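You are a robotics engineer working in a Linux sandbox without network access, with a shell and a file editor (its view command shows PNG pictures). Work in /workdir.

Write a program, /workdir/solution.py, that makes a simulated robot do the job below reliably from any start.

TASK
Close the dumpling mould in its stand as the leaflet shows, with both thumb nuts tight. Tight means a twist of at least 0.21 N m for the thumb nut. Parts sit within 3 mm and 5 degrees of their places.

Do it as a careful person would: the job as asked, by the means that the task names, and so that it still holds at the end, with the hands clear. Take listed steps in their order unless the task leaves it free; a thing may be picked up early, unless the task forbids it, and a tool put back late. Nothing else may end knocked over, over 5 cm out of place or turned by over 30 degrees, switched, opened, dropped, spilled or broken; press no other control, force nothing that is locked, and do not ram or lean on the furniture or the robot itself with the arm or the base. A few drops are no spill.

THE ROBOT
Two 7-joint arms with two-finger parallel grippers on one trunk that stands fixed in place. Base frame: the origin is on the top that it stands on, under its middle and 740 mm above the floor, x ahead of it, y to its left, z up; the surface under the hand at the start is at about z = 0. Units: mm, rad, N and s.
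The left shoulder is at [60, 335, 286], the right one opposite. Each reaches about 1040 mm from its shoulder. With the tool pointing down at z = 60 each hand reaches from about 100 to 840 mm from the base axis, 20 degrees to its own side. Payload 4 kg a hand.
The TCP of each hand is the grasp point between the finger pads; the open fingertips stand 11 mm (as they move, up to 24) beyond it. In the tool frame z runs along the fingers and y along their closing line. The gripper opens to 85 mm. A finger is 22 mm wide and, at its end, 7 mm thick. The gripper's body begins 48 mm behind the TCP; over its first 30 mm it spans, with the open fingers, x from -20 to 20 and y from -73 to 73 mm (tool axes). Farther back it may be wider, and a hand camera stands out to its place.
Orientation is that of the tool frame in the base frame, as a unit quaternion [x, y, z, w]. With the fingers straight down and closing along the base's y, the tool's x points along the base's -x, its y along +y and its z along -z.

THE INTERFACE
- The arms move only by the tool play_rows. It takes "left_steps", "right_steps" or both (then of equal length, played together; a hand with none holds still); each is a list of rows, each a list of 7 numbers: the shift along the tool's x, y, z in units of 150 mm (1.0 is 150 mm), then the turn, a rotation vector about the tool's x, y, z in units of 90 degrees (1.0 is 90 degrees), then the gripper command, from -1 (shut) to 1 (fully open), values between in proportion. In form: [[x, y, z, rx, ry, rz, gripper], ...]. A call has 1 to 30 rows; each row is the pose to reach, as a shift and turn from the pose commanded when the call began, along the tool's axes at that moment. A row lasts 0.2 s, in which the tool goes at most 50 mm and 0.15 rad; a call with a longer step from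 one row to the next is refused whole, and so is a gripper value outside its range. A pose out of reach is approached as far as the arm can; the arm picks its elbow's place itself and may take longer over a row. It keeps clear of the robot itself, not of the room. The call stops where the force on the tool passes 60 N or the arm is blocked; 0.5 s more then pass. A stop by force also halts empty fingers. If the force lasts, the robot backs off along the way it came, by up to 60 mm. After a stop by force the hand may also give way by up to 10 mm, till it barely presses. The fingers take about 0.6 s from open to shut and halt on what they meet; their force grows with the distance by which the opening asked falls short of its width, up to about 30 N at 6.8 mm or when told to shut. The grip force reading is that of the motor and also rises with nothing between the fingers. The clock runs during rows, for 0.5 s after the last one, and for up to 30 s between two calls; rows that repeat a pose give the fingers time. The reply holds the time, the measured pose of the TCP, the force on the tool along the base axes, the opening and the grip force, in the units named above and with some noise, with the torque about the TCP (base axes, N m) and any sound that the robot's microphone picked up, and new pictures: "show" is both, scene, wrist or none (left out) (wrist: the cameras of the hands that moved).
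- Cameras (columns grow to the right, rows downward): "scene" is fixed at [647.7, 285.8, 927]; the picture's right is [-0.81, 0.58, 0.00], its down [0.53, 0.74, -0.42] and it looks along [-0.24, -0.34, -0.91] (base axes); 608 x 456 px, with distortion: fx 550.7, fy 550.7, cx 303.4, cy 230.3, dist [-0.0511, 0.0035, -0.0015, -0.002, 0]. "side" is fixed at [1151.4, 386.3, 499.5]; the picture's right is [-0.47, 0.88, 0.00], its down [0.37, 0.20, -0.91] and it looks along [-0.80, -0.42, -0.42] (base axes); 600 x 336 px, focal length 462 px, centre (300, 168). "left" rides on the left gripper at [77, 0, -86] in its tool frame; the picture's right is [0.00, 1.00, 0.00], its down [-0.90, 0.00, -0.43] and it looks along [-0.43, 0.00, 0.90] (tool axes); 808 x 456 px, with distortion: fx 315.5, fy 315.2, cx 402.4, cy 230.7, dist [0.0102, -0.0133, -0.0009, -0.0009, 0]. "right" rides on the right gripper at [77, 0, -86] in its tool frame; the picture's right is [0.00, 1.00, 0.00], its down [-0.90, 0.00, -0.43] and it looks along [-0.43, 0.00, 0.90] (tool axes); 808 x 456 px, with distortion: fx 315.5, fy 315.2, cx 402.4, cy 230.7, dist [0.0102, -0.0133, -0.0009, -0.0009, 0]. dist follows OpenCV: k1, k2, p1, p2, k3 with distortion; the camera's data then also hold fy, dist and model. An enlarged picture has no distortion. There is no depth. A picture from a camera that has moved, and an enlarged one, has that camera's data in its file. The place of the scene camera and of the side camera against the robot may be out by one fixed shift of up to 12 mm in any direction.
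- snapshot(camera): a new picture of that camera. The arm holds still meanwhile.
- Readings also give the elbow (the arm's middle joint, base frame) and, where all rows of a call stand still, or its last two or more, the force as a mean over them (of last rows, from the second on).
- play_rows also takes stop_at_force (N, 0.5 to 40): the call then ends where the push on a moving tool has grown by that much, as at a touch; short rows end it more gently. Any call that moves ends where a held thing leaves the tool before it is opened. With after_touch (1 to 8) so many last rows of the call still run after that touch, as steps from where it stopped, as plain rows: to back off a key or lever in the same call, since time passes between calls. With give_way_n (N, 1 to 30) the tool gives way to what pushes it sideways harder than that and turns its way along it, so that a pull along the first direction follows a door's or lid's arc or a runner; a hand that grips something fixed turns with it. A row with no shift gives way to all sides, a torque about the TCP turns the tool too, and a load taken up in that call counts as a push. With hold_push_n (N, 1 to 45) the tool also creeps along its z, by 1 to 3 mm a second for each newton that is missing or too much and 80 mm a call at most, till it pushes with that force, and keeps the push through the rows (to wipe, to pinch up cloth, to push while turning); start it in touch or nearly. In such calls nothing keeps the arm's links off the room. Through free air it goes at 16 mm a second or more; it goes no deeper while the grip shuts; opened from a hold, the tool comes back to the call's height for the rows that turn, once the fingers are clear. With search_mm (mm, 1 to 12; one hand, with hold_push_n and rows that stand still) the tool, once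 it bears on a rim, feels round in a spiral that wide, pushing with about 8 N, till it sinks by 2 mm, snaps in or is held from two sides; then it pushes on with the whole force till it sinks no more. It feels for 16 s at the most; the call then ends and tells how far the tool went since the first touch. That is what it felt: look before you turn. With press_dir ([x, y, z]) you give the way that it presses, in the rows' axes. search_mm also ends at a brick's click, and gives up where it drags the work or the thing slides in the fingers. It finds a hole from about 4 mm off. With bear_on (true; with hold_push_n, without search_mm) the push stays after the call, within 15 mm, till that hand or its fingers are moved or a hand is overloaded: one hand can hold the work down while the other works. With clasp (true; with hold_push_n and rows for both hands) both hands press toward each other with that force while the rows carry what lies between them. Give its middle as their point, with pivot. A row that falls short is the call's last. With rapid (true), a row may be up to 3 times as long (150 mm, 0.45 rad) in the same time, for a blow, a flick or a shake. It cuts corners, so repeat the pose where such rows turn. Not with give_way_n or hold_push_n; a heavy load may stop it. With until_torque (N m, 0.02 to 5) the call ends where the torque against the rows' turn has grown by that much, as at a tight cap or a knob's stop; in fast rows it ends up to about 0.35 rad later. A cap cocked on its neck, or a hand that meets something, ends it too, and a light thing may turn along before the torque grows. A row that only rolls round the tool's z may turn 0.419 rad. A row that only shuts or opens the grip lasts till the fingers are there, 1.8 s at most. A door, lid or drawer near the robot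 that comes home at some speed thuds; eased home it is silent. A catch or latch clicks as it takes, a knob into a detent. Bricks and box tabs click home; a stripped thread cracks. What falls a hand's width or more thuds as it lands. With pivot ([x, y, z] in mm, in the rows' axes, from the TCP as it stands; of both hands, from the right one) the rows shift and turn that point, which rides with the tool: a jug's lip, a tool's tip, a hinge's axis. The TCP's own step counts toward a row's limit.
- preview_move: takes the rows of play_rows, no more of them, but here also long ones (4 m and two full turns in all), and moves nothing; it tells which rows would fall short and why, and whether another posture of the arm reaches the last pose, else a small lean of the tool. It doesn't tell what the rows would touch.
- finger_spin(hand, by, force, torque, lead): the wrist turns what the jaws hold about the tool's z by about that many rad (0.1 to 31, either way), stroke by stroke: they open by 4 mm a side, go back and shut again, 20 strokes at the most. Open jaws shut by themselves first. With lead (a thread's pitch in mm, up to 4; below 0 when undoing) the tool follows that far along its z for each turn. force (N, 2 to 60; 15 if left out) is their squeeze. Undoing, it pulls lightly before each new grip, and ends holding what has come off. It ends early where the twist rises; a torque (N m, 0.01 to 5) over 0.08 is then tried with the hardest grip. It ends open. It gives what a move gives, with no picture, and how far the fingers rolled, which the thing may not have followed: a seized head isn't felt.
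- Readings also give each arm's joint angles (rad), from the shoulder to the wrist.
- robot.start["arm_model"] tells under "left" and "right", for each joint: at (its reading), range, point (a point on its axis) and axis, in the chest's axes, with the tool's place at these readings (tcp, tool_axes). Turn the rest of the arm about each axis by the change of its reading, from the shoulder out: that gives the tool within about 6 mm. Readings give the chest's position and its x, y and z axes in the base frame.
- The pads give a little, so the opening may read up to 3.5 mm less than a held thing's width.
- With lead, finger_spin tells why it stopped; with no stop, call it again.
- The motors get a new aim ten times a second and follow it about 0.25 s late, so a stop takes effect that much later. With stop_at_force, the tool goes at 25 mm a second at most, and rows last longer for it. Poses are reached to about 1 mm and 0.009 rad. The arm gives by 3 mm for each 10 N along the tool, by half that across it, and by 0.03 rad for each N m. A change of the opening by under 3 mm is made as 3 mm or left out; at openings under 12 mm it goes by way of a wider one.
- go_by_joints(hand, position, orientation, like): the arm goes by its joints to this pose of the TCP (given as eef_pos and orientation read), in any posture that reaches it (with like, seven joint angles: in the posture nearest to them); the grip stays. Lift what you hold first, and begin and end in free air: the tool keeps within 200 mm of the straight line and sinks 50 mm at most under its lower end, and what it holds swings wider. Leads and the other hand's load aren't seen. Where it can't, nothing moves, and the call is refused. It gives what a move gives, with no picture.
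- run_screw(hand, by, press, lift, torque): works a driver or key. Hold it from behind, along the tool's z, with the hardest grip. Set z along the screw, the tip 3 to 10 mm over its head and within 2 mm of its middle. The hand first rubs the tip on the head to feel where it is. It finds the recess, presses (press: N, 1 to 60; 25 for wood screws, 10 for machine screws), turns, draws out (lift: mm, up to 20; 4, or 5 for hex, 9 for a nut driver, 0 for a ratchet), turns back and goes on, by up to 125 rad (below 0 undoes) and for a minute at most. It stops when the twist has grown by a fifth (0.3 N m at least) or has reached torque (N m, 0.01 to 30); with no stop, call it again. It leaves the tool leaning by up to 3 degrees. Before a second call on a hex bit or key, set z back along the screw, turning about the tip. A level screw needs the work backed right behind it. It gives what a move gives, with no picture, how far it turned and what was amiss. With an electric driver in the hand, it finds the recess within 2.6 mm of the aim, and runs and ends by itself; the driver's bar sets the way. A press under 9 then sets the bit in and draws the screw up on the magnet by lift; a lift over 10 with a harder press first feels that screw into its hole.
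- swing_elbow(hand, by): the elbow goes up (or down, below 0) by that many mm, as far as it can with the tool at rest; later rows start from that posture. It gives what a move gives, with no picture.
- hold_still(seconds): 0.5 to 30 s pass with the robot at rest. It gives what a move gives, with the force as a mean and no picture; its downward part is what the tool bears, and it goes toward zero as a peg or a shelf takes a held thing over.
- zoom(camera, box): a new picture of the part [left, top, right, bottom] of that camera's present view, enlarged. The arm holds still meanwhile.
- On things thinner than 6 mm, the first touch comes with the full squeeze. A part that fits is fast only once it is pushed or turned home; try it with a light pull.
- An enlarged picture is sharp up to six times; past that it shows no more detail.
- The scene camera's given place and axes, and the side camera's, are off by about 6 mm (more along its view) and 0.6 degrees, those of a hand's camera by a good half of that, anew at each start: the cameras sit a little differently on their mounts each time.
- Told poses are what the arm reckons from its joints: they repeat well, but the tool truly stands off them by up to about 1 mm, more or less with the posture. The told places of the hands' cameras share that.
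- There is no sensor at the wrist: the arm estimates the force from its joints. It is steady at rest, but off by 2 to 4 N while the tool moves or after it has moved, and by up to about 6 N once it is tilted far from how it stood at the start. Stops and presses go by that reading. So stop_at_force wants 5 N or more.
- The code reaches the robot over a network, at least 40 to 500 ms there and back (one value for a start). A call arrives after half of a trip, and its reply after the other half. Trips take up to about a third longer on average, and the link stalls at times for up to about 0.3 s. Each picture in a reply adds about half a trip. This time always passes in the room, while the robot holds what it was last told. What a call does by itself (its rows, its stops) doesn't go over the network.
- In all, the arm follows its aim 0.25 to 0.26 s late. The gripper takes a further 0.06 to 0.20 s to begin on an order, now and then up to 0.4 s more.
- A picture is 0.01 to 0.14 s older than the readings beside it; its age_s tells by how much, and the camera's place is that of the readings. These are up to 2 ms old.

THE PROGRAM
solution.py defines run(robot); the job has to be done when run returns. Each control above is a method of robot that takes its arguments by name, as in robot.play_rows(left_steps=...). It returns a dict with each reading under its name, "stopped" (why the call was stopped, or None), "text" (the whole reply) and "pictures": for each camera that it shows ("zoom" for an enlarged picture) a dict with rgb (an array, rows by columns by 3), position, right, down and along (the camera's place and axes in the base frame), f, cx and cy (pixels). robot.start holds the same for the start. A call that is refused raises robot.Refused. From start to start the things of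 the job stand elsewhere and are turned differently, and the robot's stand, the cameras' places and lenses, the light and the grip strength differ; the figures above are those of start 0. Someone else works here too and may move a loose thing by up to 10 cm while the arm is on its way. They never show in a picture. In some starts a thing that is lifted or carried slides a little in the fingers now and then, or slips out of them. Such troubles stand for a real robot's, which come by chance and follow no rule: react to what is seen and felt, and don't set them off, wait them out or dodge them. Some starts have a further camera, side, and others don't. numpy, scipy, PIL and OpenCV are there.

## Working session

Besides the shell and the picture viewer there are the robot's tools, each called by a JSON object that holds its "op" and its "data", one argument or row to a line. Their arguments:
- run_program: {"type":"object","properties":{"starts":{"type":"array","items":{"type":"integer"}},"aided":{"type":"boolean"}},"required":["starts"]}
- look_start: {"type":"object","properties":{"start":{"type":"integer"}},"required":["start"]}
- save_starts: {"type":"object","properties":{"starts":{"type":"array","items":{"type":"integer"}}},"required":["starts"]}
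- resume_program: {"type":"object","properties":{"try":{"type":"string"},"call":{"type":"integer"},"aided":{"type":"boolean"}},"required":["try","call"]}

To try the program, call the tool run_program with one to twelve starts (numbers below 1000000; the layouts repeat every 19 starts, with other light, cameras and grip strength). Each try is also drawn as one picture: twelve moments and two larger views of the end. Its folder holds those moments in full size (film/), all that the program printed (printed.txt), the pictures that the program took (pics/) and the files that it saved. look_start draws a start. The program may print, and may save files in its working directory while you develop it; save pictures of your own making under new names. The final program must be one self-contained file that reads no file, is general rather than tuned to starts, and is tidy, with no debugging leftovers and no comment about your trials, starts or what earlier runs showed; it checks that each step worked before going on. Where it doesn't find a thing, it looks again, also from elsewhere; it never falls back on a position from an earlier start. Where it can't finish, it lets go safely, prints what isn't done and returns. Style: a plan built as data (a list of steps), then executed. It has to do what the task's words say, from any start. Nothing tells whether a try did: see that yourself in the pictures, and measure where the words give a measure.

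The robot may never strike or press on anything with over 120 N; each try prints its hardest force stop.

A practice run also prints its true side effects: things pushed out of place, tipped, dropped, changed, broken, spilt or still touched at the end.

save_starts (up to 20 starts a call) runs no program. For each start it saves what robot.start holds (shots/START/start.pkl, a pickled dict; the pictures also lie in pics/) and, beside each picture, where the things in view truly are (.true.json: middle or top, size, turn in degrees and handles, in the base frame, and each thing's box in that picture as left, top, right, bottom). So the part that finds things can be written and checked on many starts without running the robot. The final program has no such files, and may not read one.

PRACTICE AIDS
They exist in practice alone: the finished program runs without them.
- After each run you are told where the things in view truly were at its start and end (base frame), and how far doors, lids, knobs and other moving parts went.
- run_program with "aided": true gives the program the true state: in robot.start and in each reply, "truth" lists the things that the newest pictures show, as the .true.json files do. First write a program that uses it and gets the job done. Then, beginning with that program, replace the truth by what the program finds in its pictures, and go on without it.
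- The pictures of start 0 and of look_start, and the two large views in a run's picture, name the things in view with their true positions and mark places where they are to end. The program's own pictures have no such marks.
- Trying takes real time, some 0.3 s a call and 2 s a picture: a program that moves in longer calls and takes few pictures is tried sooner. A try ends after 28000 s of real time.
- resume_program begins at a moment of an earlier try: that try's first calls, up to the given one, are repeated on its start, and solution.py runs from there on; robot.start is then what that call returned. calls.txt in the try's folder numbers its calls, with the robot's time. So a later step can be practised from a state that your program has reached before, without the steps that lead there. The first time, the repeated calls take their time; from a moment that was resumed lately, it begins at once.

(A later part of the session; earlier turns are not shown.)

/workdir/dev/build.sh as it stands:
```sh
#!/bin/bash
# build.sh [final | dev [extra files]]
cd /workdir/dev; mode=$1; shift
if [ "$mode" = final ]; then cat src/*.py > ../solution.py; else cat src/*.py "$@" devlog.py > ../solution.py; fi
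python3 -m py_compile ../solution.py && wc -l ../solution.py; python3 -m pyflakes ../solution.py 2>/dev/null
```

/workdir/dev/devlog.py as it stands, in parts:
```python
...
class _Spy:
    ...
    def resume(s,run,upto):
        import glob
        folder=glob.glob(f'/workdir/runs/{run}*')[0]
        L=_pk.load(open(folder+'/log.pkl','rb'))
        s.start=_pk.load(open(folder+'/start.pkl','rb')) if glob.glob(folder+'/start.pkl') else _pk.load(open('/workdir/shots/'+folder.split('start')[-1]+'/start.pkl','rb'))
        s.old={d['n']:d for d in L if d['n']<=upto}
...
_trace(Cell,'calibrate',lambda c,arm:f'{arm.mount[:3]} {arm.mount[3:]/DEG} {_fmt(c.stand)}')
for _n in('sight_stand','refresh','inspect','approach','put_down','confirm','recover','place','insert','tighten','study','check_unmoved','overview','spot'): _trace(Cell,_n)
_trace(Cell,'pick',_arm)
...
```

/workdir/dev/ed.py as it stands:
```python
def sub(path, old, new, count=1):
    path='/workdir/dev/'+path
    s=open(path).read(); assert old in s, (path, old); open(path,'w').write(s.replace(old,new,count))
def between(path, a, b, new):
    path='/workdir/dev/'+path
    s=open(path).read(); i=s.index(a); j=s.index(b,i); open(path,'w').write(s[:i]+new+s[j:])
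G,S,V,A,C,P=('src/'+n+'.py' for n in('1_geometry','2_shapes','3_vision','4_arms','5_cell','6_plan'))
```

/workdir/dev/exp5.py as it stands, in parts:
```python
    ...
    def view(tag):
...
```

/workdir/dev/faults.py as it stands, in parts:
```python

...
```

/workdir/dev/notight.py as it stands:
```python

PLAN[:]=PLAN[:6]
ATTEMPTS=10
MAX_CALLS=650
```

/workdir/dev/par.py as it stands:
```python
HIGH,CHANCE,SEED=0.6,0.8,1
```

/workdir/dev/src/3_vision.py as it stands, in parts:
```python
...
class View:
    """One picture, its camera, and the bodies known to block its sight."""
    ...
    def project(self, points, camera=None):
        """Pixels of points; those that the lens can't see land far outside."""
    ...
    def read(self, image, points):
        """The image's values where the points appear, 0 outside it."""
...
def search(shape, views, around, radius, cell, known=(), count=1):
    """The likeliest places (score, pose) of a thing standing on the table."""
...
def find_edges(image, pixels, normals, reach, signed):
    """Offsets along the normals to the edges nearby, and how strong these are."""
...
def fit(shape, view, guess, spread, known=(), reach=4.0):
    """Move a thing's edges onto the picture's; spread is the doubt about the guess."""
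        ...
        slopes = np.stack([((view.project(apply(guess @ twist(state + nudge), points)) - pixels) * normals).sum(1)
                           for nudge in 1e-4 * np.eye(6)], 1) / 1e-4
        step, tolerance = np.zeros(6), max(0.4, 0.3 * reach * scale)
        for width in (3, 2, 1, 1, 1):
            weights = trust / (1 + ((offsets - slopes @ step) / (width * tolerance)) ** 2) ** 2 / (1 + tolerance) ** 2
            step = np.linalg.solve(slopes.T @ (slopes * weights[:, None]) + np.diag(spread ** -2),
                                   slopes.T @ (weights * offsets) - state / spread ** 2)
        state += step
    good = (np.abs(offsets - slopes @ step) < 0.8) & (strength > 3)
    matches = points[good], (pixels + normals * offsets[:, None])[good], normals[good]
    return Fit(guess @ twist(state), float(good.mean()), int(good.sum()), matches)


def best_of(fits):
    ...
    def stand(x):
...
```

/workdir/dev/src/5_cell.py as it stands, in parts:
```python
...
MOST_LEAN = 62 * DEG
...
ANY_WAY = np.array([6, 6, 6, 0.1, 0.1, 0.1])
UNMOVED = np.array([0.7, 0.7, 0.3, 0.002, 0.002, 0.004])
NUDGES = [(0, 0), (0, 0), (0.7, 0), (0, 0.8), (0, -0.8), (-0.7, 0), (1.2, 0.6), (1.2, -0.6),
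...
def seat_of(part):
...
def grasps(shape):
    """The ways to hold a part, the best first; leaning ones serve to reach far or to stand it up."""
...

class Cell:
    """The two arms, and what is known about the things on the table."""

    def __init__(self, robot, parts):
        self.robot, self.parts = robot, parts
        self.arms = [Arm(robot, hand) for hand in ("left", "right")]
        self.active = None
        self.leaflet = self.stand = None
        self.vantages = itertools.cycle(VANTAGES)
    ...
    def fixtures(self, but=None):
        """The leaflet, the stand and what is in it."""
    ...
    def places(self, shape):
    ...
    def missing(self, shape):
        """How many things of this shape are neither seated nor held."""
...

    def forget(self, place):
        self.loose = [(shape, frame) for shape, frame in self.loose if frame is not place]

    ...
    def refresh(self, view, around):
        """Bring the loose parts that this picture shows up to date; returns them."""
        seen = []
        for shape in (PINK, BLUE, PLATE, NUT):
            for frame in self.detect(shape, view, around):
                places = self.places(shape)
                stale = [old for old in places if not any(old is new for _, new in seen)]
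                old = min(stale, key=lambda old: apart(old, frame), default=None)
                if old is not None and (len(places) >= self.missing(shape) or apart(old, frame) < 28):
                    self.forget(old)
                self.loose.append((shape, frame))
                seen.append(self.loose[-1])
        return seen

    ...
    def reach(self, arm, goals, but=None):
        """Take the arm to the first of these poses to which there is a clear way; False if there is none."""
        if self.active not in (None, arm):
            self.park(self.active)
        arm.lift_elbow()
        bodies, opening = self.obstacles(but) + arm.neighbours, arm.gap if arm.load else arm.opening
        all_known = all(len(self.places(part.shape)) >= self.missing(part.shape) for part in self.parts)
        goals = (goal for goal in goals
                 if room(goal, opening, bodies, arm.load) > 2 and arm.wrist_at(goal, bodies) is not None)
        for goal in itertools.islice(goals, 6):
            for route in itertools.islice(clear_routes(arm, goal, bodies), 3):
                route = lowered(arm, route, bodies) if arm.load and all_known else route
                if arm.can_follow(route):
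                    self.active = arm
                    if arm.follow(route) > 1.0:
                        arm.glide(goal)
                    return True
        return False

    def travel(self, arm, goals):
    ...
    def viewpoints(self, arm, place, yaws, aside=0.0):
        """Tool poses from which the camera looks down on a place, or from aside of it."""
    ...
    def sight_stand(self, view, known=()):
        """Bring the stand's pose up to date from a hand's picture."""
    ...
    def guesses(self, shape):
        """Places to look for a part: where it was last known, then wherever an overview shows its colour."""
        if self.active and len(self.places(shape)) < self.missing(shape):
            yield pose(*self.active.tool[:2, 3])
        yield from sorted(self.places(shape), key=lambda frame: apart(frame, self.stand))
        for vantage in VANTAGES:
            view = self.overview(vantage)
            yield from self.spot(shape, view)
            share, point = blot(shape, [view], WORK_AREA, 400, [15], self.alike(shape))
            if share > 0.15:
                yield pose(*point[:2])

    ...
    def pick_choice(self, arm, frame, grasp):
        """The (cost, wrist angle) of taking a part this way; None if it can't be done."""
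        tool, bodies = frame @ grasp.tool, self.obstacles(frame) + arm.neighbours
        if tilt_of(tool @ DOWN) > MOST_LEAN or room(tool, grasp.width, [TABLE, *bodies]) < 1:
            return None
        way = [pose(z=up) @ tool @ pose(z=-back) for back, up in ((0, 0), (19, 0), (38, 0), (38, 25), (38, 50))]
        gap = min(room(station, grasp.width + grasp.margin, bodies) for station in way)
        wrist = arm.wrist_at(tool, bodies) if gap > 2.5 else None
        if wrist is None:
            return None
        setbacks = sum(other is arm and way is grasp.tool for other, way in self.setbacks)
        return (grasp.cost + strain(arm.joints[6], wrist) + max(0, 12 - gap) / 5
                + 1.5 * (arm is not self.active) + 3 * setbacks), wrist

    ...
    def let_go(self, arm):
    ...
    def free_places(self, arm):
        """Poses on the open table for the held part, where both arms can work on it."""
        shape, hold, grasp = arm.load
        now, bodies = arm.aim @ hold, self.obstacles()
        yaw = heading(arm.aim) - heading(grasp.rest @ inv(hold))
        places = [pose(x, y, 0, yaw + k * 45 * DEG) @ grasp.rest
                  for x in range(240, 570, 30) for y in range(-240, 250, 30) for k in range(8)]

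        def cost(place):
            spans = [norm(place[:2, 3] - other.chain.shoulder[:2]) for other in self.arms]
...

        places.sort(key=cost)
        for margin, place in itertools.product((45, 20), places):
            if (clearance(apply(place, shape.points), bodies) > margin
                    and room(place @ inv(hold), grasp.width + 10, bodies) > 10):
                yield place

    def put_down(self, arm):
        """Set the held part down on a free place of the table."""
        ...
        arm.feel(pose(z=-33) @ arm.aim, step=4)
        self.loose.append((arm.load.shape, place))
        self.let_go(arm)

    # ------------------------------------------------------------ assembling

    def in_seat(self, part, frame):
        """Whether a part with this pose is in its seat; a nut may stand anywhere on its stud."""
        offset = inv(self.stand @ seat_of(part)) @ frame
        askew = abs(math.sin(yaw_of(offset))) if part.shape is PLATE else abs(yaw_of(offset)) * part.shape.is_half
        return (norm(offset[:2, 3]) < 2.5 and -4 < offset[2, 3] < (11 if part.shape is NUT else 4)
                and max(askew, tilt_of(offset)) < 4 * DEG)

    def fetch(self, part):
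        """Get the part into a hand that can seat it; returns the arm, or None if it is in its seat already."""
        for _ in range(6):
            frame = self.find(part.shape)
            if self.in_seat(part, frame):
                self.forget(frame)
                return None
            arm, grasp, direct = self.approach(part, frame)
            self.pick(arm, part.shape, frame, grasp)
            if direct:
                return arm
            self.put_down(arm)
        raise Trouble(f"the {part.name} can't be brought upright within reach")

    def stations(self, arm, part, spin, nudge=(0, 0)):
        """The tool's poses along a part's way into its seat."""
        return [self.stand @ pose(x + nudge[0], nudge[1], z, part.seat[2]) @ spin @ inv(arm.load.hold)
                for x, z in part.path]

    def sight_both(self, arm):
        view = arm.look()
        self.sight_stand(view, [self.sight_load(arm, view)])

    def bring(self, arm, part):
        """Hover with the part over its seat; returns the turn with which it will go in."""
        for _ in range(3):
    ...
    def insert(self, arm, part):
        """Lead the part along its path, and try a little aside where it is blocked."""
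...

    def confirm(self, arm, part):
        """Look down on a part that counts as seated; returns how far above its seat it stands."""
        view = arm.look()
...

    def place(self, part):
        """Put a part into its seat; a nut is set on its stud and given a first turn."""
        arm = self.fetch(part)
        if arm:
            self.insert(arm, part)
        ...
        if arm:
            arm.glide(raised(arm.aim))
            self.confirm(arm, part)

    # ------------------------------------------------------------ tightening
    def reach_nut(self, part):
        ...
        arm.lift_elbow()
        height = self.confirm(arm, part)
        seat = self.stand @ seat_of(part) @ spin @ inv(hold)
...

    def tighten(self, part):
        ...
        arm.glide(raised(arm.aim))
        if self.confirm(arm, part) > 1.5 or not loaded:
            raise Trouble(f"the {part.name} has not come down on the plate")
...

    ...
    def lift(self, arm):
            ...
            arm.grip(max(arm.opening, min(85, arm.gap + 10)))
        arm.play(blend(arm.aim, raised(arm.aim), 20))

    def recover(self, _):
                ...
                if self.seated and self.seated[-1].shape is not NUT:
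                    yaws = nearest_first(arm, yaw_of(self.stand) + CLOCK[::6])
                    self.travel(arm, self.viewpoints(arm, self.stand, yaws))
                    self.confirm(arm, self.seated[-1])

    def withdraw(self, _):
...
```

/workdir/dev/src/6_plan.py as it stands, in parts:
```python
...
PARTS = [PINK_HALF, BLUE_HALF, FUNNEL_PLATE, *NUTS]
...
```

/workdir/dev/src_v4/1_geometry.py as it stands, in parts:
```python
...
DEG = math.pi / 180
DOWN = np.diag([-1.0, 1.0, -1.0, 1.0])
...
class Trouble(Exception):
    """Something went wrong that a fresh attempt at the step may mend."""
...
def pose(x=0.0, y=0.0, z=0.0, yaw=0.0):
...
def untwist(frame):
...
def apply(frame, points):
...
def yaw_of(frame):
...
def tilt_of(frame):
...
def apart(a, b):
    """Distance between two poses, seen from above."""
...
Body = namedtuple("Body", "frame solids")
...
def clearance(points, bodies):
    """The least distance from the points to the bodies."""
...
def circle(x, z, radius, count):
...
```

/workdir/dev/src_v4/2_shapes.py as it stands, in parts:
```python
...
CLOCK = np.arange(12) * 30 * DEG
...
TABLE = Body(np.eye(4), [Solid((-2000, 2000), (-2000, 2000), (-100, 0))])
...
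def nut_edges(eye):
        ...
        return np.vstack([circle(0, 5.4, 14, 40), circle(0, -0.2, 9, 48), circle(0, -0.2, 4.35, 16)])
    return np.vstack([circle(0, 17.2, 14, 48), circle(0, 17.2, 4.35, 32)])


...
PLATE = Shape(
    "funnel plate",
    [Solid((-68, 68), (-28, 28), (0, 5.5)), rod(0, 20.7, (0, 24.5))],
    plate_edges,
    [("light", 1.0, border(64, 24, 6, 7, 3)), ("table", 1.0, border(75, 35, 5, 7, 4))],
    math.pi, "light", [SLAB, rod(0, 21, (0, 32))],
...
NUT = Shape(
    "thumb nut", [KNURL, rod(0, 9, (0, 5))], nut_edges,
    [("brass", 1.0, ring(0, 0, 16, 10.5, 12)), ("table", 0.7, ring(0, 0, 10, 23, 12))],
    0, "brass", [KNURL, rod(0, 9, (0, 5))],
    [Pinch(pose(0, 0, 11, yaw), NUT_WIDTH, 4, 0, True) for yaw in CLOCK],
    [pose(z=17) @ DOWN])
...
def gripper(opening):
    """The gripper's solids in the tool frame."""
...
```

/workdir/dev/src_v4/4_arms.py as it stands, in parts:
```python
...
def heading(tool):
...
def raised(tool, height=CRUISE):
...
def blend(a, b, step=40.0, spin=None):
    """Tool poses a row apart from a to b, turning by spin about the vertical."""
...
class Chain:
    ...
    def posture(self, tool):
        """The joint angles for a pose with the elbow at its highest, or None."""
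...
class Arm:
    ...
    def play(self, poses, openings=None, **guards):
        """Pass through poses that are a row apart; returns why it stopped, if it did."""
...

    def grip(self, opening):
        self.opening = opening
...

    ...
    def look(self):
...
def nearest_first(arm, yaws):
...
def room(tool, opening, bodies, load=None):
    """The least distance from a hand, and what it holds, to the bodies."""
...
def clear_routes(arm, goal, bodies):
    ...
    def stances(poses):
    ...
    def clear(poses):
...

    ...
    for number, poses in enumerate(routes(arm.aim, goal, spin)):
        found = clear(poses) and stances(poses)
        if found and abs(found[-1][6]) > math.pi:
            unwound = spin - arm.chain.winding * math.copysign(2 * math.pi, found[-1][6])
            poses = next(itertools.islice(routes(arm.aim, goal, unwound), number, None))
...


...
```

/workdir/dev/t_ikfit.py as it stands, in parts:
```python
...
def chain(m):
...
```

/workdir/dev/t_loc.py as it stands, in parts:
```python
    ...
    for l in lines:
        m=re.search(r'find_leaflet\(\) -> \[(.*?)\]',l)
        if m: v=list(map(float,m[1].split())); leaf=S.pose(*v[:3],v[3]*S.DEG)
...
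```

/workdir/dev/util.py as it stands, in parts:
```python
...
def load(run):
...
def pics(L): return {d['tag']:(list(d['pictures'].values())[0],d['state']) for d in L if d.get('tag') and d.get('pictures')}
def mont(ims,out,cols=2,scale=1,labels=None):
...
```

```bash
cd /workdir/runs; grep -n "" 027_start7/trace.txt | grep -v "best_of\|refresh\|check_unmoved\|recover\|feel(\|sight_\|reach(\|blot\|inspect" | cut -c1-190 | sed -n '/^18[0-9]:/,$p' | head -44
cd ../dev; cat > t_pic.py <<'EOF'
import sys; from util import *
run=sys.argv[1]; L=load(run); P=pics(L); ns=list(map(int,sys.argv[2].split(',')))
box=list(map(int,sys.argv[3].split(','))) if len(sys.argv)>3 else None
ims=[P[n][0]['rgb'] for n in ns]
if box: ims=[cv2.resize(i[box[1]:box[3],box[0]:box[2]],None,fx=box[4],fy=box[4],interpolation=cv2.INTER_CUBIC) for i in ims]
mont(ims,'a',cols=int(sys.argv[4]) if len(sys.argv)>4 else 2,labels=ns)
EOF
python3 t_pic.py 027_start5 152,155,196,269,272,191 344,230,464,350,3 3
```

```text
186:    locate -> (0.98, [370.29 216.1   13.   114.19  90.  ]) (1.5s)
187:      truth [([361.0, 239.0, 14.0], 114.0, 90)] mine [359.63 239.81  13.  ] up [-0.41  0.91 -0.  ]
188:  [149 t295] study(left, pink half, [358.63 240.31  20.  ]) -> [370.29 216.1   13.   114.19  90.  ] 
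190:  [152 t309] approach(pink half, [370.29 216.1   13.   114.19  90.  ]) -> (left, Grasp([-13.51   0.    30.39 180.    72.  ] w52 m18 c15.6), False) 
194:  [159 t318] pick(left, pink half, [370.29 216.1   13.   114.19  90.  ], Grasp([-13.51   0.    30.39 180.    72.  ] w52 m18 c15.6)) -> None at [355.6  249.2   52.5  -65.87  17.91] q [-0.
195:    preview: left hand would fall short: row 3, 4, 5 (row 3: joint 4 at its end (1 is at the shoulder); short by 2.0 mm and 0.209 rad; another posture of the arm reaches the last pose)
196:    preview: left hand would fall short: row 3, 4, 5, 6 (row 3: joint 4 at its end (1 is at the shoulder); short by 2.0 mm and 0.07 rad; another posture of the arm reaches the last pose)
197:    preview: left hand would fall short: row 4, 5 (row 4: joint 4 at its end (1 is at the shoulder); short by 2.0 mm and 0.07 rad; another posture of the arm reaches the last pose)
198:    preview: left hand would fall short: row 2, 3, 4, 5, 6, 7 (row 2: joint 4, 7 at its end (1 is at the shoulder); short by 2.0 mm and 0.07 rad; another posture of the arm reaches the l
199:    preview: left hand would fall short: row 3, 4, 5 (row 3: joint 4 at its end (1 is at the shoulder); short by 2.0 mm and 0.209 rad; another posture of the arm reaches the last pose)
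201:      [170] STOPPED stopped in row 9 (left hand): the force on the tool changed by as much as was asked; the commanded pose now lies on the row's line, as far along as th
203:  [172 t365] put_down(left) -> None 
226:    locate -> (0.98, [319.09 215.28  13.    69.41  90.  ]) (1.9s)
227:      truth [([329.0, 239.0, 14.0], 69.0, 90)] mine [328.24 239.62  13.  ] up [0.35 0.94 0.  ]
228:  [192 t387] study(left, pink half, [328.74 239.62  20.  ]) -> [319.09 215.28  13.    69.41  90.  ] 
230:  [197 t405] approach(pink half, [319.09 215.28  13.    69.41  90.  ]) -> (left, Grasp([-10.55   0.    35.5  180.    48.  ] w52 m18 c8.4), False) 
234:  [203 t413] pick(left, pink half, [319.09 215.28  13.    69.41  90.  ], Grasp([-10.55   0.    35.5  180.    48.  ] w52 m18 c8.4)) -> None at [ 335.9   260.8    45.6  -110.58   41.77] q 
236:      [206] STOPPED stopped in row 10 (left hand): the force on the tool changed by as much as was asked; the commanded pose now lies on the row's line, as far along as t
238:  [208 t424] put_down(left) -> None 
248:  [209 t424] study(left, pink half, [325.9  239.91  20.  ]) -> None 
250:  [211 t484] unwind() -> None [-0.89  0.26  0.02  1.19 -0.    1.69  0.91]
251:  [212 t484] overview(None) -> _ 
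252:  [212 t484] spot(pink half, _) -> ([330.  250.    0.   86.4   0. ]) 
270:  [224 t504] approach(pink half, [328.39 237.62   0.06  69.37   0.01]) -> (left, Grasp([ 0.   0.  40.2  0.   0. ] w52 m18 c0.0), True) 
274:  [230 t512] pick(left, pink half, [328.39 237.62   0.06  69.37   0.01], Grasp([ 0.   0.  40.2  0.   0. ] w52 m18 c0.0)) -> None at [327.3  237.7   67.4   69.89   0.16] q [ 0.    0.46 -0
289:  [241 t527] insert(left, pink half) -> None 
292:  [245 t531] confirm(left, pink half) -> 1.94 
293:  [245 t531] place(pink half) -> None 
308:  [256 t548] approach(blue half, [ 387.19  -96.24   -0.05 -131.39    0.01]) -> (left, Grasp([ 0.   0.  40.2  0.   0. ] w52 m18 c0.0), True) 
312:  [262 t556] pick(left, blue half, [ 387.19  -96.24   -0.05 -131.39    0.01], Grasp([ 0.   0.  40.2  0.   0. ] w52 m18 c0.0)) -> None at [ 387.8   -96.5    67.1  -129.43    0.11] q [ 1.0
328:  [274 t575] insert(left, blue half) -> None 
331:  [278 t579] confirm(left, blue half) -> 1.07 
332:  [278 t579] place(blue half) -> None 
342:  [283 t591] approach(funnel plate, [500.87 305.07   0.    85.08   0.01]) -> (left, Grasp([ 0.    0.   32.83 60.    0.  ] w42 m18 c0.4), True) 
346:  [289 t599] pick(left, funnel plate, [500.87 305.07   0.    85.08   0.01], Grasp([ 0.    0.   32.83 60.    0.  ] w42 m18 c0.4)) -> None at [501.8  304.4   60.5  144.83   0.41] q [-0.02 
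359:  [298 t612] insert(left, funnel plate) -> None 
362:  [302 t617] confirm(left, funnel plate) -> 0.02 
363:  [302 t617] place(funnel plate) -> None 
371:  [307 t634] approach(thumb nut by the pink half, [499.54 -62.52   0.    -0.     0.  ]) -> (left, Grasp([ 0.    0.   30.16 90.    0.  ] w30 m18 c0.0), True) 
375:  [313 t642] pick(left, thumb nut, [499.54 -62.52   0.    -0.     0.  ], Grasp([ 0.    0.   30.16 90.    0.  ] w30 m18 c0.0)) -> None at [499.3  -62.7   57.5   90.16   0.11] q [ 0.57  0.
387:  [321 t652] insert(left, thumb nut by the pink half) -> None 
388:    roll 110 z 109.1 T -0.21 -0.12 F [-3.6, 5.1, 0.1] q7 1.46
391:  [326 t659] confirm(left, thumb nut by the pink half) -> 5.56 
392:  [326 t659] place(thumb nut by the pink half) -> None 
```

View /workdir/pics/a.png

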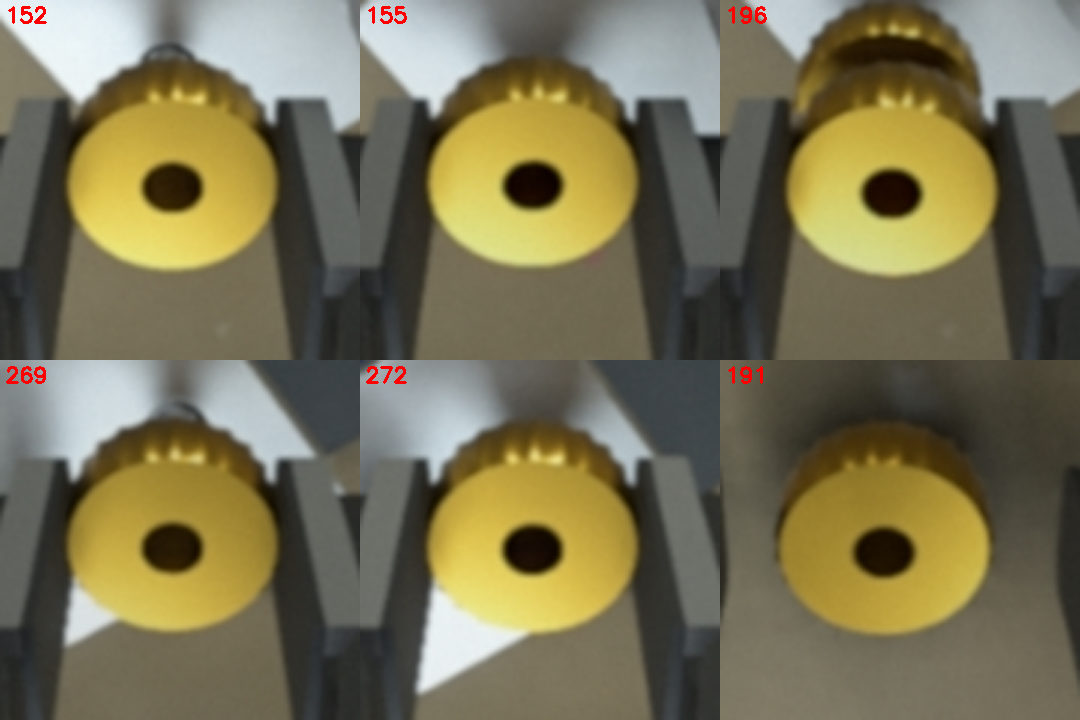

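```bash
cd /workdir/dev; ./build.sh final; cat > t_nut3.py <<'EOF'
import sys,re,glob; sys.path.insert(0,'/workdir'); import solution as S, numpy as np, pickle, time
from util import *
np.set_printoptions(suppress=True,precision=2,linewidth=200)
for run in sys.argv[1:]:
    f=glob.glob(f'/workdir/runs/{run}')[0]; L={d['n']:d for d in load(run)}; lines=open(f+'/trace.txt').read().split('\n')
    mounts={}; k=0
    for l in lines:
        m=re.search(r'calibrate\((\w+)\) -> None \[(.*?)\] \[(.*?)\] \[(.*?)\]',l)
        if m: mounts[m[1]]=np.r_[list(map(float,m[2].split())),np.array(list(map(float,m[3].split())))*S.DEG]
        m=re.search(r'\[(\d+) t\d+\] pick\((\w+), thumb nut.*-> None',l)
        if m:
            hand=m[2]; n=min(i for i in L if i>int(m[1]) and L[i].get('pictures')); d=L[n]; s=d['state']
            if abs(s[hand+'_finger_gap']-30)>2: continue
            T=S.pose(*s[hand+'_eef_pos']); T[:3,:3]=S.Rotation.from_quat(s[hand+'_orientation']).as_matrix()
            v=S.View(d['pictures'][hand],mounts[hand],[S.Body(T,S.gripper(s[hand+'_finger_gap']))])
            hold=S.inv(S.pose(z=30.2)@S.DOWN); axes=np.abs(hold[:3,:3].T); doubt=np.r_[axes@(4,2,4),axes@(.01,.1,.03)]
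            r=S.fit(S.NUT,v,T@hold,doubt)
            out=[]
            for rad,cnt in ((14,48),(4.35,32)):
                e=S.circle(0,17.2,rad,cnt); P=v.project(S.apply(r.frame,e[:,:3])); c=v.project(S.apply(r.frame,np.array([[0,0,17.2]])))
                al=v.project(S.apply(r.frame,e[:,:3]+.1*e[:,3:]))-P; N=al[:,::-1]*(-1,1)/np.linalg.norm(al,axis=1)[:,None]; N*=np.sign(((P-c)*N).sum(1))[:,None]
                o,st=S.find_edges(v.shade,P,N,2.5,False); out+=[np.median(o),np.std(o),np.median(st)]
            h=S.inv(T)@r.frame
            print(run,n,f'q{r.quality:.2f}',r.count,np.array(out),S.untwist(S.inv(hold)@h)*[1,1,1,57.3,57.3,57.3])
EOF
python3 t_nut3.py 027_start5 027_start7 027_start17 027_start210 027_start211 027_start213 027_start215 027_start218 027_start219 027_start222 027_start224 027_start225
```

```text
1674 ../solution.py
027_start5 150 q0.55 44 [ 0.01  0.64 32.98 -1.13  0.11 67.81] [-0.55  0.43  0.3   0.01  0.18 -0.  ]
027_start5 196 q0.55 44 [ 0.06  0.6  36.93 -1.41  0.19 81.41] [-0.5   0.51  1.16  0.06 -0.05 -0.  ]
027_start5 267 q0.53 42 [ 0.03  0.63 32.87 -1.18  0.11 70.26] [-0.82  0.53  1.34  0.02 -0.08  0.  ]
027_start7 316 q0.94 75 [ 0.04  0.43 18.16 -0.38  0.15 23.02] [ 1.01 -0.22 -0.7   0.    0.99 -0.  ]
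027_start7 341 q0.91 73 [ 0.04  0.48 24.32 -0.45  0.23 19.92] [ 1.03 -0.2  -0.85  0.    1.26 -0.  ]
027_start17 135 q0.81 65 [ 0.05  0.46 18.5  -0.58  0.37 53.54] [ 0.14 -0.18 -0.62 -0.01 -0.02  0.  ]
027_start17 170 q0.80 64 [ 0.03  0.43 22.81 -0.58  0.37 49.47] [ 0.2  -0.44 -0.67 -0.06 -0.4  -0.  ]
027_start210 147 q0.91 73 [ 0.1   0.48 23.77 -0.31  0.14 28.53] [ 0.59 -0.97 -0.38 -0.03  0.77  0.  ]
027_start210 174 q0.99 79 [ 0.03  0.33 20.1  -0.2   0.14 29.74] [ 0.12 -0.94 -0.59  0.03  0.76 -0.  ]
027_start211 121 q0.93 74 [ 0.05  0.75 32.06 -0.08  0.12 42.08] [-0.29 -0.82 -1.04 -0.02  0.81  0.  ]
027_start211 147 q0.92 73 [ 0.04  0.6  30.51 -0.1   0.11 44.34] [-0.18 -1.5  -1.39  0.05  0.6  -0.  ]
027_start213 150 q0.99 79 [ 0.02  0.37 29.48 -0.11  0.09 76.52] [ 0.41 -0.13 -0.97  0.01 -0.07  0.  ]
027_start213 175 q0.97 78 [ 0.    0.32 27.62 -0.13  0.11 78.08] [ 1.39  0.09 -0.86  0.    0.53 -0.  ]
027_start215 144 q0.97 78 [ 0.03  0.31 26.97 -0.19  0.15 31.54] [-0.39 -0.52 -0.9  -0.01  0.9   0.  ]
027_start215 183 q0.94 75 [ 0.05  0.38 29.15 -0.28  0.18 22.67] [ 0.01 -0.3  -0.58 -0.05  1.24  0.01]
027_start218 127 q0.95 76 [ 0.03  0.46 26.58 -0.4   0.16 35.29] [-0.03 -0.12 -0.78  0.03  0.63 -0.  ]
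027_start218 152 q0.95 76 [ 0.03  0.39 27.05 -0.41  0.19 41.1 ] [ 1.28 -0.11 -0.46  0.02  0.88 -0.  ]
027_start219 148 q0.75 60 [ 0.01  0.56 17.12 -0.77  0.34 51.6 ] [ 0.1  -0.86 -0.57  0.    0.66 -0.  ]
027_start219 195 q0.69 55 [ 0.05  0.58 21.69 -0.85  0.44 52.9 ] [-0.17 -1.02 -0.94  0.03  0.35 -0.  ]
027_start222 170 q0.90 72 [ 0.03  0.65 31.97 -0.09  0.13 32.27] [ 0.15 -0.74 -1.01  0.07  0.66 -0.  ]
027_start222 207 q0.95 76 [ 0.1   0.48 33.01 -0.22  0.12 37.89] [-0.07 -0.22 -1.36  0.05  0.61 -0.  ]
027_start224 180 q0.90 72 [  0.     0.39  58.91  -0.6    0.12 100.1 ] [-0.09 -0.12 -0.66 -0.04 -0.12 -0.  ]
027_start224 220 q0.90 72 [  0.05   0.49  46.17  -0.64   0.11 100.  ] [ 0.01 -0.32  0.26 -0.06 -0.25 -0.  ]
027_start225 121 q0.95 76 [ 0.05  0.62 18.86 -0.14  0.17 28.15] [ 0.87  0.56 -1.03 -0.05  1.31  0.01]
027_start225 145 q0.97 78 [ 0.04  0.51 22.88 -0.23  0.19 25.61] [ 1.35  0.79 -2.07 -0.04  1.06  0.  ]
```

```bash
cd /workdir/runs; sed -n '183,262p' 027_start5/trace.txt | grep -v "best_of\|check_unm\|feel(" | cut -c1-170
```

```text
  [155 t217] insert(right, thumb nut by the pink half) !! it is unclear how the thumb nut lies in the fingers
  [155 t217] place(thumb nut by the pink half) !! it is unclear how the thumb nut lies in the fingers
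Could not start the first thumb nut: it is unclear how the thumb nut lies in the fingers.
      [156] STOPPED stopped in row 4 (right hand): the force on the tool changed by as much as was asked; the commanded pose now lies on the row's line, as far along as t
  [160 t224] recover(None) -> None 
  [162 t225] reach(right) -> True at [471.2   80.   145.1  -98.03   0.11] q [ 0.56  0.83 -0.46  1.21  0.36  1.18  0.41] droop 13 gap 50.0
  [163 t225] refresh(_, [471.5  80.5]) -> () 
  [163 t225] inspect(right, thumb nut, [471.5  80.5   0.    0.    0. ]) -> None 
    blot -> (0.77, [463.5  28.5  20. ]) (0.0s)
  [166 t226] reach(right) -> True at [463.6   29.1  145.5  -98.03   0.11] q [ 0.47  0.74 -0.47  1.39  0.35  1.09  0.44] droop 13 gap 50.0
  [167 t226] refresh(_, [463.5  28.5]) -> () 
  [167 t226] inspect(right, thumb nut, [463.5   28.5    0.   -98.03   0.  ]) -> None 
  [170 t229] reach(right) -> True at [472.8   97.8  144.6  -98.03   0.  ] q [ 0.59  0.86 -0.45  1.15  0.36  1.21  0.41] droop 13 gap 69.9
  [173 t233] reach(right) -> True at [533.2   19.1  145.1  172.09   0.26] q [ 0.6   0.8  -0.07  1.19  0.05  1.16 -0.8 ] droop 0 gap 69.9
  [176 t237] reach(right) -> True at [454.3  -40.6  145.1   81.97   0.16] q [ 0.83  0.59  0.31  1.61 -0.21  0.96 -2.15] droop 3 gap 69.9
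  [180 t245] reach(right) -> True at [394.4   38.6  144.4   -7.8    0.11] q [ 0.33  0.79 -0.9   1.55  0.67  1.13  1.63] droop 47 gap 69.9
    blot -> (0.22, [471.5  76.5 102. ]) (0.2s)
    locate -> (0.65, [472.5   81.    80.    47.81   0.  ]) (1.3s)
      truth [([473.0, 80.0, 88.0], -78.0, 0), ([256.0, -30.0, 9.0], 134.0, 0)] mine [472.5  81.   91. ] up [0. 0. 1.]
  [181 t245] study(right, thumb nut, [463.5  28.5  20. ]) -> None 
  [184 t251] reach(right) -> True at [256.4  -29.4  145.    -7.91   0.26] q [ 0.61  0.39 -0.5   2.02  0.27  0.79  1.74] droop 6 gap 69.9
  [185 t251] refresh(_, [256.87 -29.51]) -> ((thumb nut, [255.68 -29.55   0.    -0.     0.  ])) 
  [185 t251] inspect(right, thumb nut, [256.87 -29.51   0.01  -0.     0.  ]) -> [255.68 -29.55   0.    -0.     0.  ] 
  [187 t262] reach(right) -> True at [ 256.    -29.5    68.8  -120.1     0.36] q [ 0.98  0.51 -0.01  2.12  0.    0.52  0.06] droop 0 gap 48.1
  [187 t262] approach(thumb nut by the pink half, [255.68 -29.55   0.    -0.     0.  ]) -> (right, Grasp([   0.      0.     30.16 -120.      0.  ] w30 m18 c0.0), True) 
  [193 t269] pick(right, thumb nut, [255.68 -29.55   0.    -0.     0.  ], Grasp([   0.      0.     30.16 -120.      0.  ] w30 m18 c0.0)) -> None at [ 256.9   -30.     57.
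  [195 t272] reach(right) -> True at [473.    80.5  130.2  -97.7    0.51] q [ 0.74  0.79 -0.08  1.25  0.06  1.09  0.62] droop 1 gap 30.0
  [196 t272] sight_load(right, _) !! it is unclear how the thumb nut lies in the fingers
  [196 t272] insert(right, thumb nut by the pink half) !! it is unclear how the thumb nut lies in the fingers
  [196 t272] place(thumb nut by the pink half) !! it is unclear how the thumb nut lies in the fingers
Could not start the first thumb nut: it is unclear how the thumb nut lies in the fingers.
  [200 t278] reach(right) -> True at [389.9   30.    60.8  -97.7    0.26] q [ 0.78  0.72 -0.08  1.68  0.09  0.74  0.53] droop 1 gap 30.0
  [203 t283] put_down(right) -> None 
  [205 t286] reach(right) -> True at [ 518.6   104.1   145.4  -152.46    0.11] q [ 0.81  0.9   0.13  0.97 -0.11  1.28 -0.22] droop 0 gap 39.6
  [206 t286] sight_stand(_) -> Fit([519.42 104.23   0.11  27.37   0.01] q0.97 n138) 
  [206 t286] confirm(right, funnel plate) -> 0.14 
  [206 t286] recover(None) -> None 
  [208 t288] reach(right) -> True at [ 518.5   103.8   145.4  -152.34    0.11] q [ 0.81  0.9   0.13  0.97 -0.11  1.27 -0.22] droop 0 gap 49.6
  [209 t288] refresh(_, [518.6 104.1]) -> () 
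  [209 t288] inspect(right, thumb nut, [518.6 104.1   0.    0.    0. ]) -> None 
    blot -> (0.74, [450.6  40.1  20. ]) (0.0s)
  [213 t291] reach(right) -> True at [ 450.7    40.7   144.4  -152.34    0.11] q [ 0.83  0.68  0.12  1.42 -0.09  1.04 -0.21] droop 0 gap 49.6
  [214 t291] refresh(_, [450.6  40.1]) -> ((thumb nut, [392.    29.74   0.01  -0.     0.  ])) 
  [214 t291] inspect(right, thumb nut, [ 450.6    40.1     0.   -152.51    0.  ]) -> None 
  [216 t293] reach(right) -> True at [ 513.1    72.2   145.1  -152.34    0.11] q [ 0.79  0.84  0.15  1.11 -0.12  1.2  -0.17] droop 1 gap 70.7
  [219 t297] reach(right) -> True at [418.7  102.1  144.8  -62.67   0.16] q [ 0.74  0.75 -0.25  1.3   0.19  1.11  1.03] droop 4 gap 70.7
  [222 t300] reach(right) -> True at [388.2    7.8  145.5   27.18   0.23] q [ 0.38  0.65 -0.68  1.65  0.47  1.    2.4 ] droop 22 gap 70.7
  [227 t310] reach(right) -> True at [482.7  -21.8  145.3  117.74   0.11] q [ 0.95  0.69  0.56  1.49 -0.4   1.07 -1.39] droop 14 gap 70.7
    blot -> (0.23, [470.6  80.1  98. ]) (0.2s)
    locate -> (0.74, [ 462.82   84.53   91.   -110.92   90.  ]) (1.2s)
      truth [([473.0, 80.0, 88.0], -78.0, 0), ([391.0, 30.0, 9.0], 156.0, 0)] mine [473.1  80.6  91. ] up [ 0.93 -0.36  0.  ]
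  [228 t310] study(right, thumb nut, [450.6  40.1  20. ]) -> [ 462.82   84.53   91.   -110.92   90.  ] 
  [228 t310] reach(right) -> False at [482.7  -21.8  145.3  117.74   0.11] q [ 0.95  0.69  0.56  1.49 -0.4   1.07 -1.39] droop 14 gap 70.7
  [230 t322] reach(right) -> True at [500.6   70.4  140.4  158.89  30.02] q [ 0.58  1.09  0.16  0.72 -0.53  1.7  -0.82] droop 1 gap 47.7
  [230 t322] approach(thumb nut by the pink half, [ 462.82   84.53   91.   -110.92   90.  ]) -> (right, Grasp([ -0.   -16.6   20.58 -90.    60.  ] w30 m18 c15.0), False) 
  [231 t322] pick(right, thumb nut, [ 462.82   84.53   91.   -110.92   90.  ], Grasp([ -0.   -16.6   20.58 -90.    60.  ] w30 m18 c15.0)) !! the thumb nut has moved
```

```bash
cd /workdir/dev; cat > e7.py <<'EOF'
from ed import *
sub(S,'return np.vstack([circle(0, 17.2, 14, 48), circle(0, 17.2, 4.35, 32)])','return np.vstack([circle(0, 17.2, 14, 48), circle(0, 17.2, 4.1, 32)])')
sub(V,'good = (np.abs(offsets - slopes @ step) < 0.8) & (strength > 3)','good = (np.abs(offsets - slopes @ step) < max(0.8, 0.5 * scale)) & (strength > 3)')
sub(A,'''        found = clear(poses) and stances(poses)
        if found and abs''','''        found = stances(poses)
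        if found and abs''')
sub(A,'''            found = clear(poses) and stances(poses)
        if found:
''','''            found = stances(poses)
        if found and clear(poses):
''')
sub(A,'''    def grip(self, opening):''','''    def rise(self):
        """Go up to the cruising height; an empty hand straightens on the way, where the arm allows."""
        upright = raised(pose(*self.aim[:3, 3], heading(self.aim)) @ DOWN)
        straighten = not self.load and self.chain.posture(upright) is not None
        self.play(blend(self.aim, upright if straighten else raised(self.aim), 20))

    def grip(self, opening):''')
sub(C,'        arm.play(blend(arm.aim, raised(arm.aim), 20))\n','        arm.rise()\n')
sub(C,'''        self.loose.append((arm.load.shape, place))
        self.let_go(arm)
''','''        self.loose.append((arm.load.shape, place))
        self.let_go(arm)
        arm.rise()
''')
sub(C,'''"""Poses on the open table for the held part, where both arms can work on it."""''','''"""Poses on the open table for the held part, from which it can be taken up in a better way."""''')
sub(C,'''        places.sort(key=cost)
        for margin, place in itertools.product((45, 20), places):
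            if (clearance(apply(place, shape.points), bodies) > margin
                    and room(place @ inv(hold), grasp.width + 10, bodies) > 10):
''','''        places.sort(key=cost)
        sequels = list(itertools.islice((way for way in grasps(shape) if is_open(grasp.rest, way, [])), 4))
        for margin, place in itertools.product((45, 20), places):
            if (clearance(apply(place, shape.points), bodies) > margin
                    and room(place @ inv(hold), grasp.width + 10, bodies) > 10
                    and any(self.pick_choice(other, place, way) for way in sequels for other in self.arms)):
''')
sub(C,'''        if tilt_of(tool @ DOWN) > MOST_LEAN or room(tool, grasp.width, [TABLE, *bodies]) < 1:
            return None
''','''        if not is_open(frame, grasp, bodies):
            return None
''')
sub(C,'''class Cell:''','''def is_open(frame, grasp, bodies):
    """Whether there is room to hold a part with this pose in this way."""
    tool = frame @ grasp.tool
    return tilt_of(tool @ DOWN) < MOST_LEAN and room(tool, grasp.width, [TABLE, *bodies]) > 1


class Cell:''')
between(C,'    def in_seat(','    def fetch(','''    def in_seat(self, part, frame):
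        """Whether a part with this pose is in its seat; a nut may be anywhere on its stud."""
        offset, middle = inv(self.stand @ seat_of(part)) @ frame, part.shape.solids[0].middle
        x, y, z = apply(offset, middle) - middle
        if part.shape is NUT:
            return math.hypot(x, y) < 2.5 and -4 < z < 14
        askew = abs(math.sin(yaw_of(offset))) if part.shape is PLATE else abs(yaw_of(offset))
        return math.hypot(x, y) < 2.5 and abs(z) < 4 and max(askew, tilt_of(offset)) < 4 * DEG

    def seat_height(self, view, part):
        """How far above its seat a picture shows a part; None if it isn't in it."""
        shape, seat, others = part.shape, self.stand @ seat_of(part), self.fixtures(but=part)
        result = best_of(fit(shape, view, seat @ pose(z=z), IN_SEAT, others, reach=3)
                         for z in ((0, 4, 8) if shape is NUT else (0,)))
        top = [point for point in shape.probes[0][2] if point[2] > shape.solids[0].middle[2]]
        share = view.share(shape.colour, apply(result.frame, top)) or 0
        if result.quality > 0.5 and share > 0.4 and self.in_seat(part, result.frame):
            return result.frame[2, 3] - seat[2, 3]
        return None

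    def look_at_stand(self, arm):
        self.travel(arm, self.viewpoints(arm, self.stand, nearest_first(arm, yaw_of(self.stand) + CLOCK[::6])))
        return arm.look()

    def has_got_in(self, part):
        """Whether a part that went astray at the stand is in its seat after all."""
        arm = self.active
        if arm is None or arm.mount is None or apart(arm.tool, self.stand) > 80 or not self.is_astray(part.shape):
            return False
        return self.seat_height(self.look_at_stand(arm), part) is not None

''')
sub(C,'UNMOVED = np.array','IN_SEAT = np.array([1.2, 1.2, 3, 0.015, 0.015, 0.03])\nUNMOVED = np.array')
between(C,'    def confirm(','    def place(','''    def confirm(self, view, part):
        """Make sure of a part that counts as seated; returns how far above its seat it stands."""
        self.sight_stand(view)
        height = self.seat_height(view, part)
        if height is None:
            self.seated.remove(part)
            raise Trouble(f"the {part.name} does not sit right")
        return height

''')
sub(C,'        arm = self.fetch(part)\n','        arm = None if self.has_got_in(part) else self.fetch(part)\n')
sub(C,'            self.confirm(arm, part)\n','            self.confirm(arm.look(), part)\n')
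sub(C,'height = self.confirm(arm, part)','height = self.confirm(arm.look(), part)')
sub(C,'if self.confirm(arm, part) > 1.5','if self.confirm(arm.look(), part) > 1.5')
sub(C,'''                    yaws = nearest_first(arm, yaw_of(self.stand) + CLOCK[::6])
                    self.travel(arm, self.viewpoints(arm, self.stand, yaws))
                    self.confirm(arm, self.seated[-1])
''','''                    self.confirm(self.look_at_stand(arm), self.seated[-1])
''')
sub(C,'''    def forget(self''','''    def is_astray(self, shape):
        return len(self.places(shape)) < self.missing(shape)

    def forget(self''')
sub(C,'all_known = all(len(self.places(part.shape)) >= self.missing(part.shape) for part in self.parts)','all_known = not any(self.is_astray(part.shape) for part in self.parts)')
sub(C,'if self.active and len(self.places(shape)) < self.missing(shape):','if self.active and self.is_astray(shape):')
sub(C,'''                places = self.places(shape)
                stale = [old for old in places if''','''                stale = [old for old in self.places(shape) if''')
sub(C,'(len(places) >= self.missing(shape) or apart(old, frame) < 28)','(not self.is_astray(shape) or apart(old, frame) < 28)')
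sub('devlog.py',"'overview','spot')","'overview','spot','has_got_in')")
EOF
python3 e7.py; ./build.sh final
cat > t_seat.py <<'EOF'
import sys,re,glob; sys.path.insert(0,'/workdir'); import solution as S, numpy as np, pickle, time
from util import *
np.set_printoptions(suppress=True,precision=2,linewidth=200)
R={}
for f in sorted(glob.glob('/workdir/runs/02[67]_*')):
    run=f.split('/')[-1]; L={d['n']:d for d in load(run+'/../'+run) } if 0 else {d['n']:d for d in pickle.load(open(f+'/log.pkl','rb'))}
    lines=open(f+'/trace.txt').read().split('\n'); mounts={}
    c=S.Cell.__new__(S.Cell); c.parts=S.PARTS
    for l in lines:
        m=re.search(r'find_leaflet\(\) -> \[(.*?)\]',l)
        if m: v=list(map(float,m[1].split())); c.leaflet=S.pose(*v[:3],v[3]*S.DEG)
        m=re.search(r'calibrate\((\w+)\) -> None \[(.*?)\] \[(.*?)\] \[(.*?)\]',l)
        if m: mounts[m[1]]=np.r_[list(map(float,m[2].split())),np.array(list(map(float,m[3].split())))*S.DEG]
        m=re.search(r'sight_stand\(.*-> Fit\(\[(.*?)\]',l)
        if m: v=list(map(float,m[1].split())); c.stand=S.pose(*v[:2],0,v[3]*S.DEG)
        m=re.search(r'\[(\d+) t\d+\] confirm\((\w+), ([\w ]+)\) ->',l)
        if m:
            hand=m[2]; d=L[int(m[1])]; s=d['state']; k=[p.name for p in S.PARTS].index(m[3])
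            T=S.pose(*s[hand+'_eef_pos']); T[:3,:3]=S.Rotation.from_quat(s[hand+'_orientation']).as_matrix()
            p=dict(d['pictures'][hand]); p['rgb']=cv2.imdecode(np.frombuffer(p['rgb'],np.uint8),1)
            v=S.View(p,mounts[hand],[S.Body(T,S.gripper(s[hand+'_finger_gap']))])
            c.seated=S.PARTS[:k+1]
            for j in (k,k+1):
                if j<5:
                    part=S.PARTS[j]; shape,seat,others=part.shape,c.stand@S.seat_of(part),c.fixtures(but=part)
                    r=S.best_of(S.fit(shape,v,seat@S.pose(z=z),S.IN_SEAT,others,reach=3) for z in ((0,4,8) if shape is S.NUT else (0,)))
                    top=[q for q in shape.probes[0][2] if q[2]>shape.solids[0].middle[2]]
                    R.setdefault((j,j==k),[]).append((r.quality,v.share(shape.colour,S.apply(r.frame,top)) or 0,c.in_seat(part,r.frame)))
for k in sorted(R):
    a=np.array(R[k],float); print(k,len(a),'q',np.percentile(a[:,0],[0,10,50,90,100]),'share',np.percentile(a[:,1],[0,10,50,90,100]),'inseat',a[:,2].mean().round(2))
EOF
python3 t_seat.py; python3 t_nut3.py 027_start5 027_start211 027_start219 027_start213
```

```text
1711 ../solution.py
(0, True) 24 q [0.95 0.97 1.   1.   1.  ] share [0.94 0.99 1.   1.   1.  ] inseat 1.0
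(1, False) 24 q [0.02 0.08 0.13 0.23 0.47] share [0. 0. 0. 0. 0.] inseat 1.0
(1, True) 25 q [0.87 0.93 0.98 1.   1.  ] share [0.5 0.7 1.  1.  1. ] inseat 1.0
(2, False) 25 q [0.17 0.21 0.25 0.3  0.35] share [0.01 0.03 0.07 0.15 0.21] inseat 1.0
(2, True) 22 q [0.75 0.78 0.9  0.96 0.97] share [0.93 1.   1.   1.   1.  ] inseat 1.0
(3, False) 22 q [0.12 0.13 0.16 0.23 0.59] share [0. 0. 0. 0. 1.] inseat 1.0
(3, True) 20 q [0.7  0.76 0.88 0.92 0.96] share [1. 1. 1. 1. 1.] inseat 1.0
(4, False) 20 q [0.   0.   0.16 0.2  0.25] share [0. 0. 0. 0. 0.] inseat 1.0
(4, True) 20 q [0.78 0.81 0.87 0.93 0.95] share [1. 1. 1. 1. 1.] inseat 1.0
027_start5 150 q0.97 78 [ 0.05  0.66 32.89 -1.17  0.14 67.43] [-0.53  0.42  0.27  0.01  0.27 -0.  ]
027_start5 196 q0.91 73 [ 0.1   0.61 36.57 -1.4   0.2  81.38] [-0.53  0.52  1.16  0.06  0.04  0.  ]
027_start5 267 q0.97 78 [ 0.05  0.65 32.57 -1.2   0.12 69.7 ] [-0.87  0.52  1.39  0.03  0.06  0.  ]
027_start211 121 q0.94 75 [-0.04  0.74 32.38 -0.18  0.2  41.74] [-0.48 -0.89 -0.72 -0.01  0.67  0.  ]
027_start211 147 q0.94 72 [-0.03  0.61 30.38 -0.19  0.11 43.46] [-0.61 -1.55 -0.85  0.07  0.68 -0.  ]
027_start219 148 q0.96 77 [ 0.01  0.57 18.32 -0.68  0.15 52.28] [ 0.04 -0.89 -0.41 -0.02  0.88  0.  ]
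027_start219 195 q0.96 77 [ 0.    0.6  20.99 -0.78  0.14 52.41] [-0.18 -1.04 -0.79  0.02  0.82 -0.  ]
027_start213 150 q0.99 79 [-0.04  0.37 30.1  -0.12  0.1  76.57] [ 0.32 -0.12 -0.81  0.01 -0.19  0.  ]
027_start213 175 q1.00 80 [-0.07  0.39 29.84 -0.17  0.11 77.61] [ 1.13  0.1  -0.52  0.01  0.54 -0.  ]
```

```bash
cd /workdir/dev; printf 'PLAN[:]=PLAN[:6]\nMAX_CALLS=750\nMAX_CPU=500\n' > notight.py; ./build.sh dev par.py faults.py notight.py
```

```text
1840 ../solution.py
```

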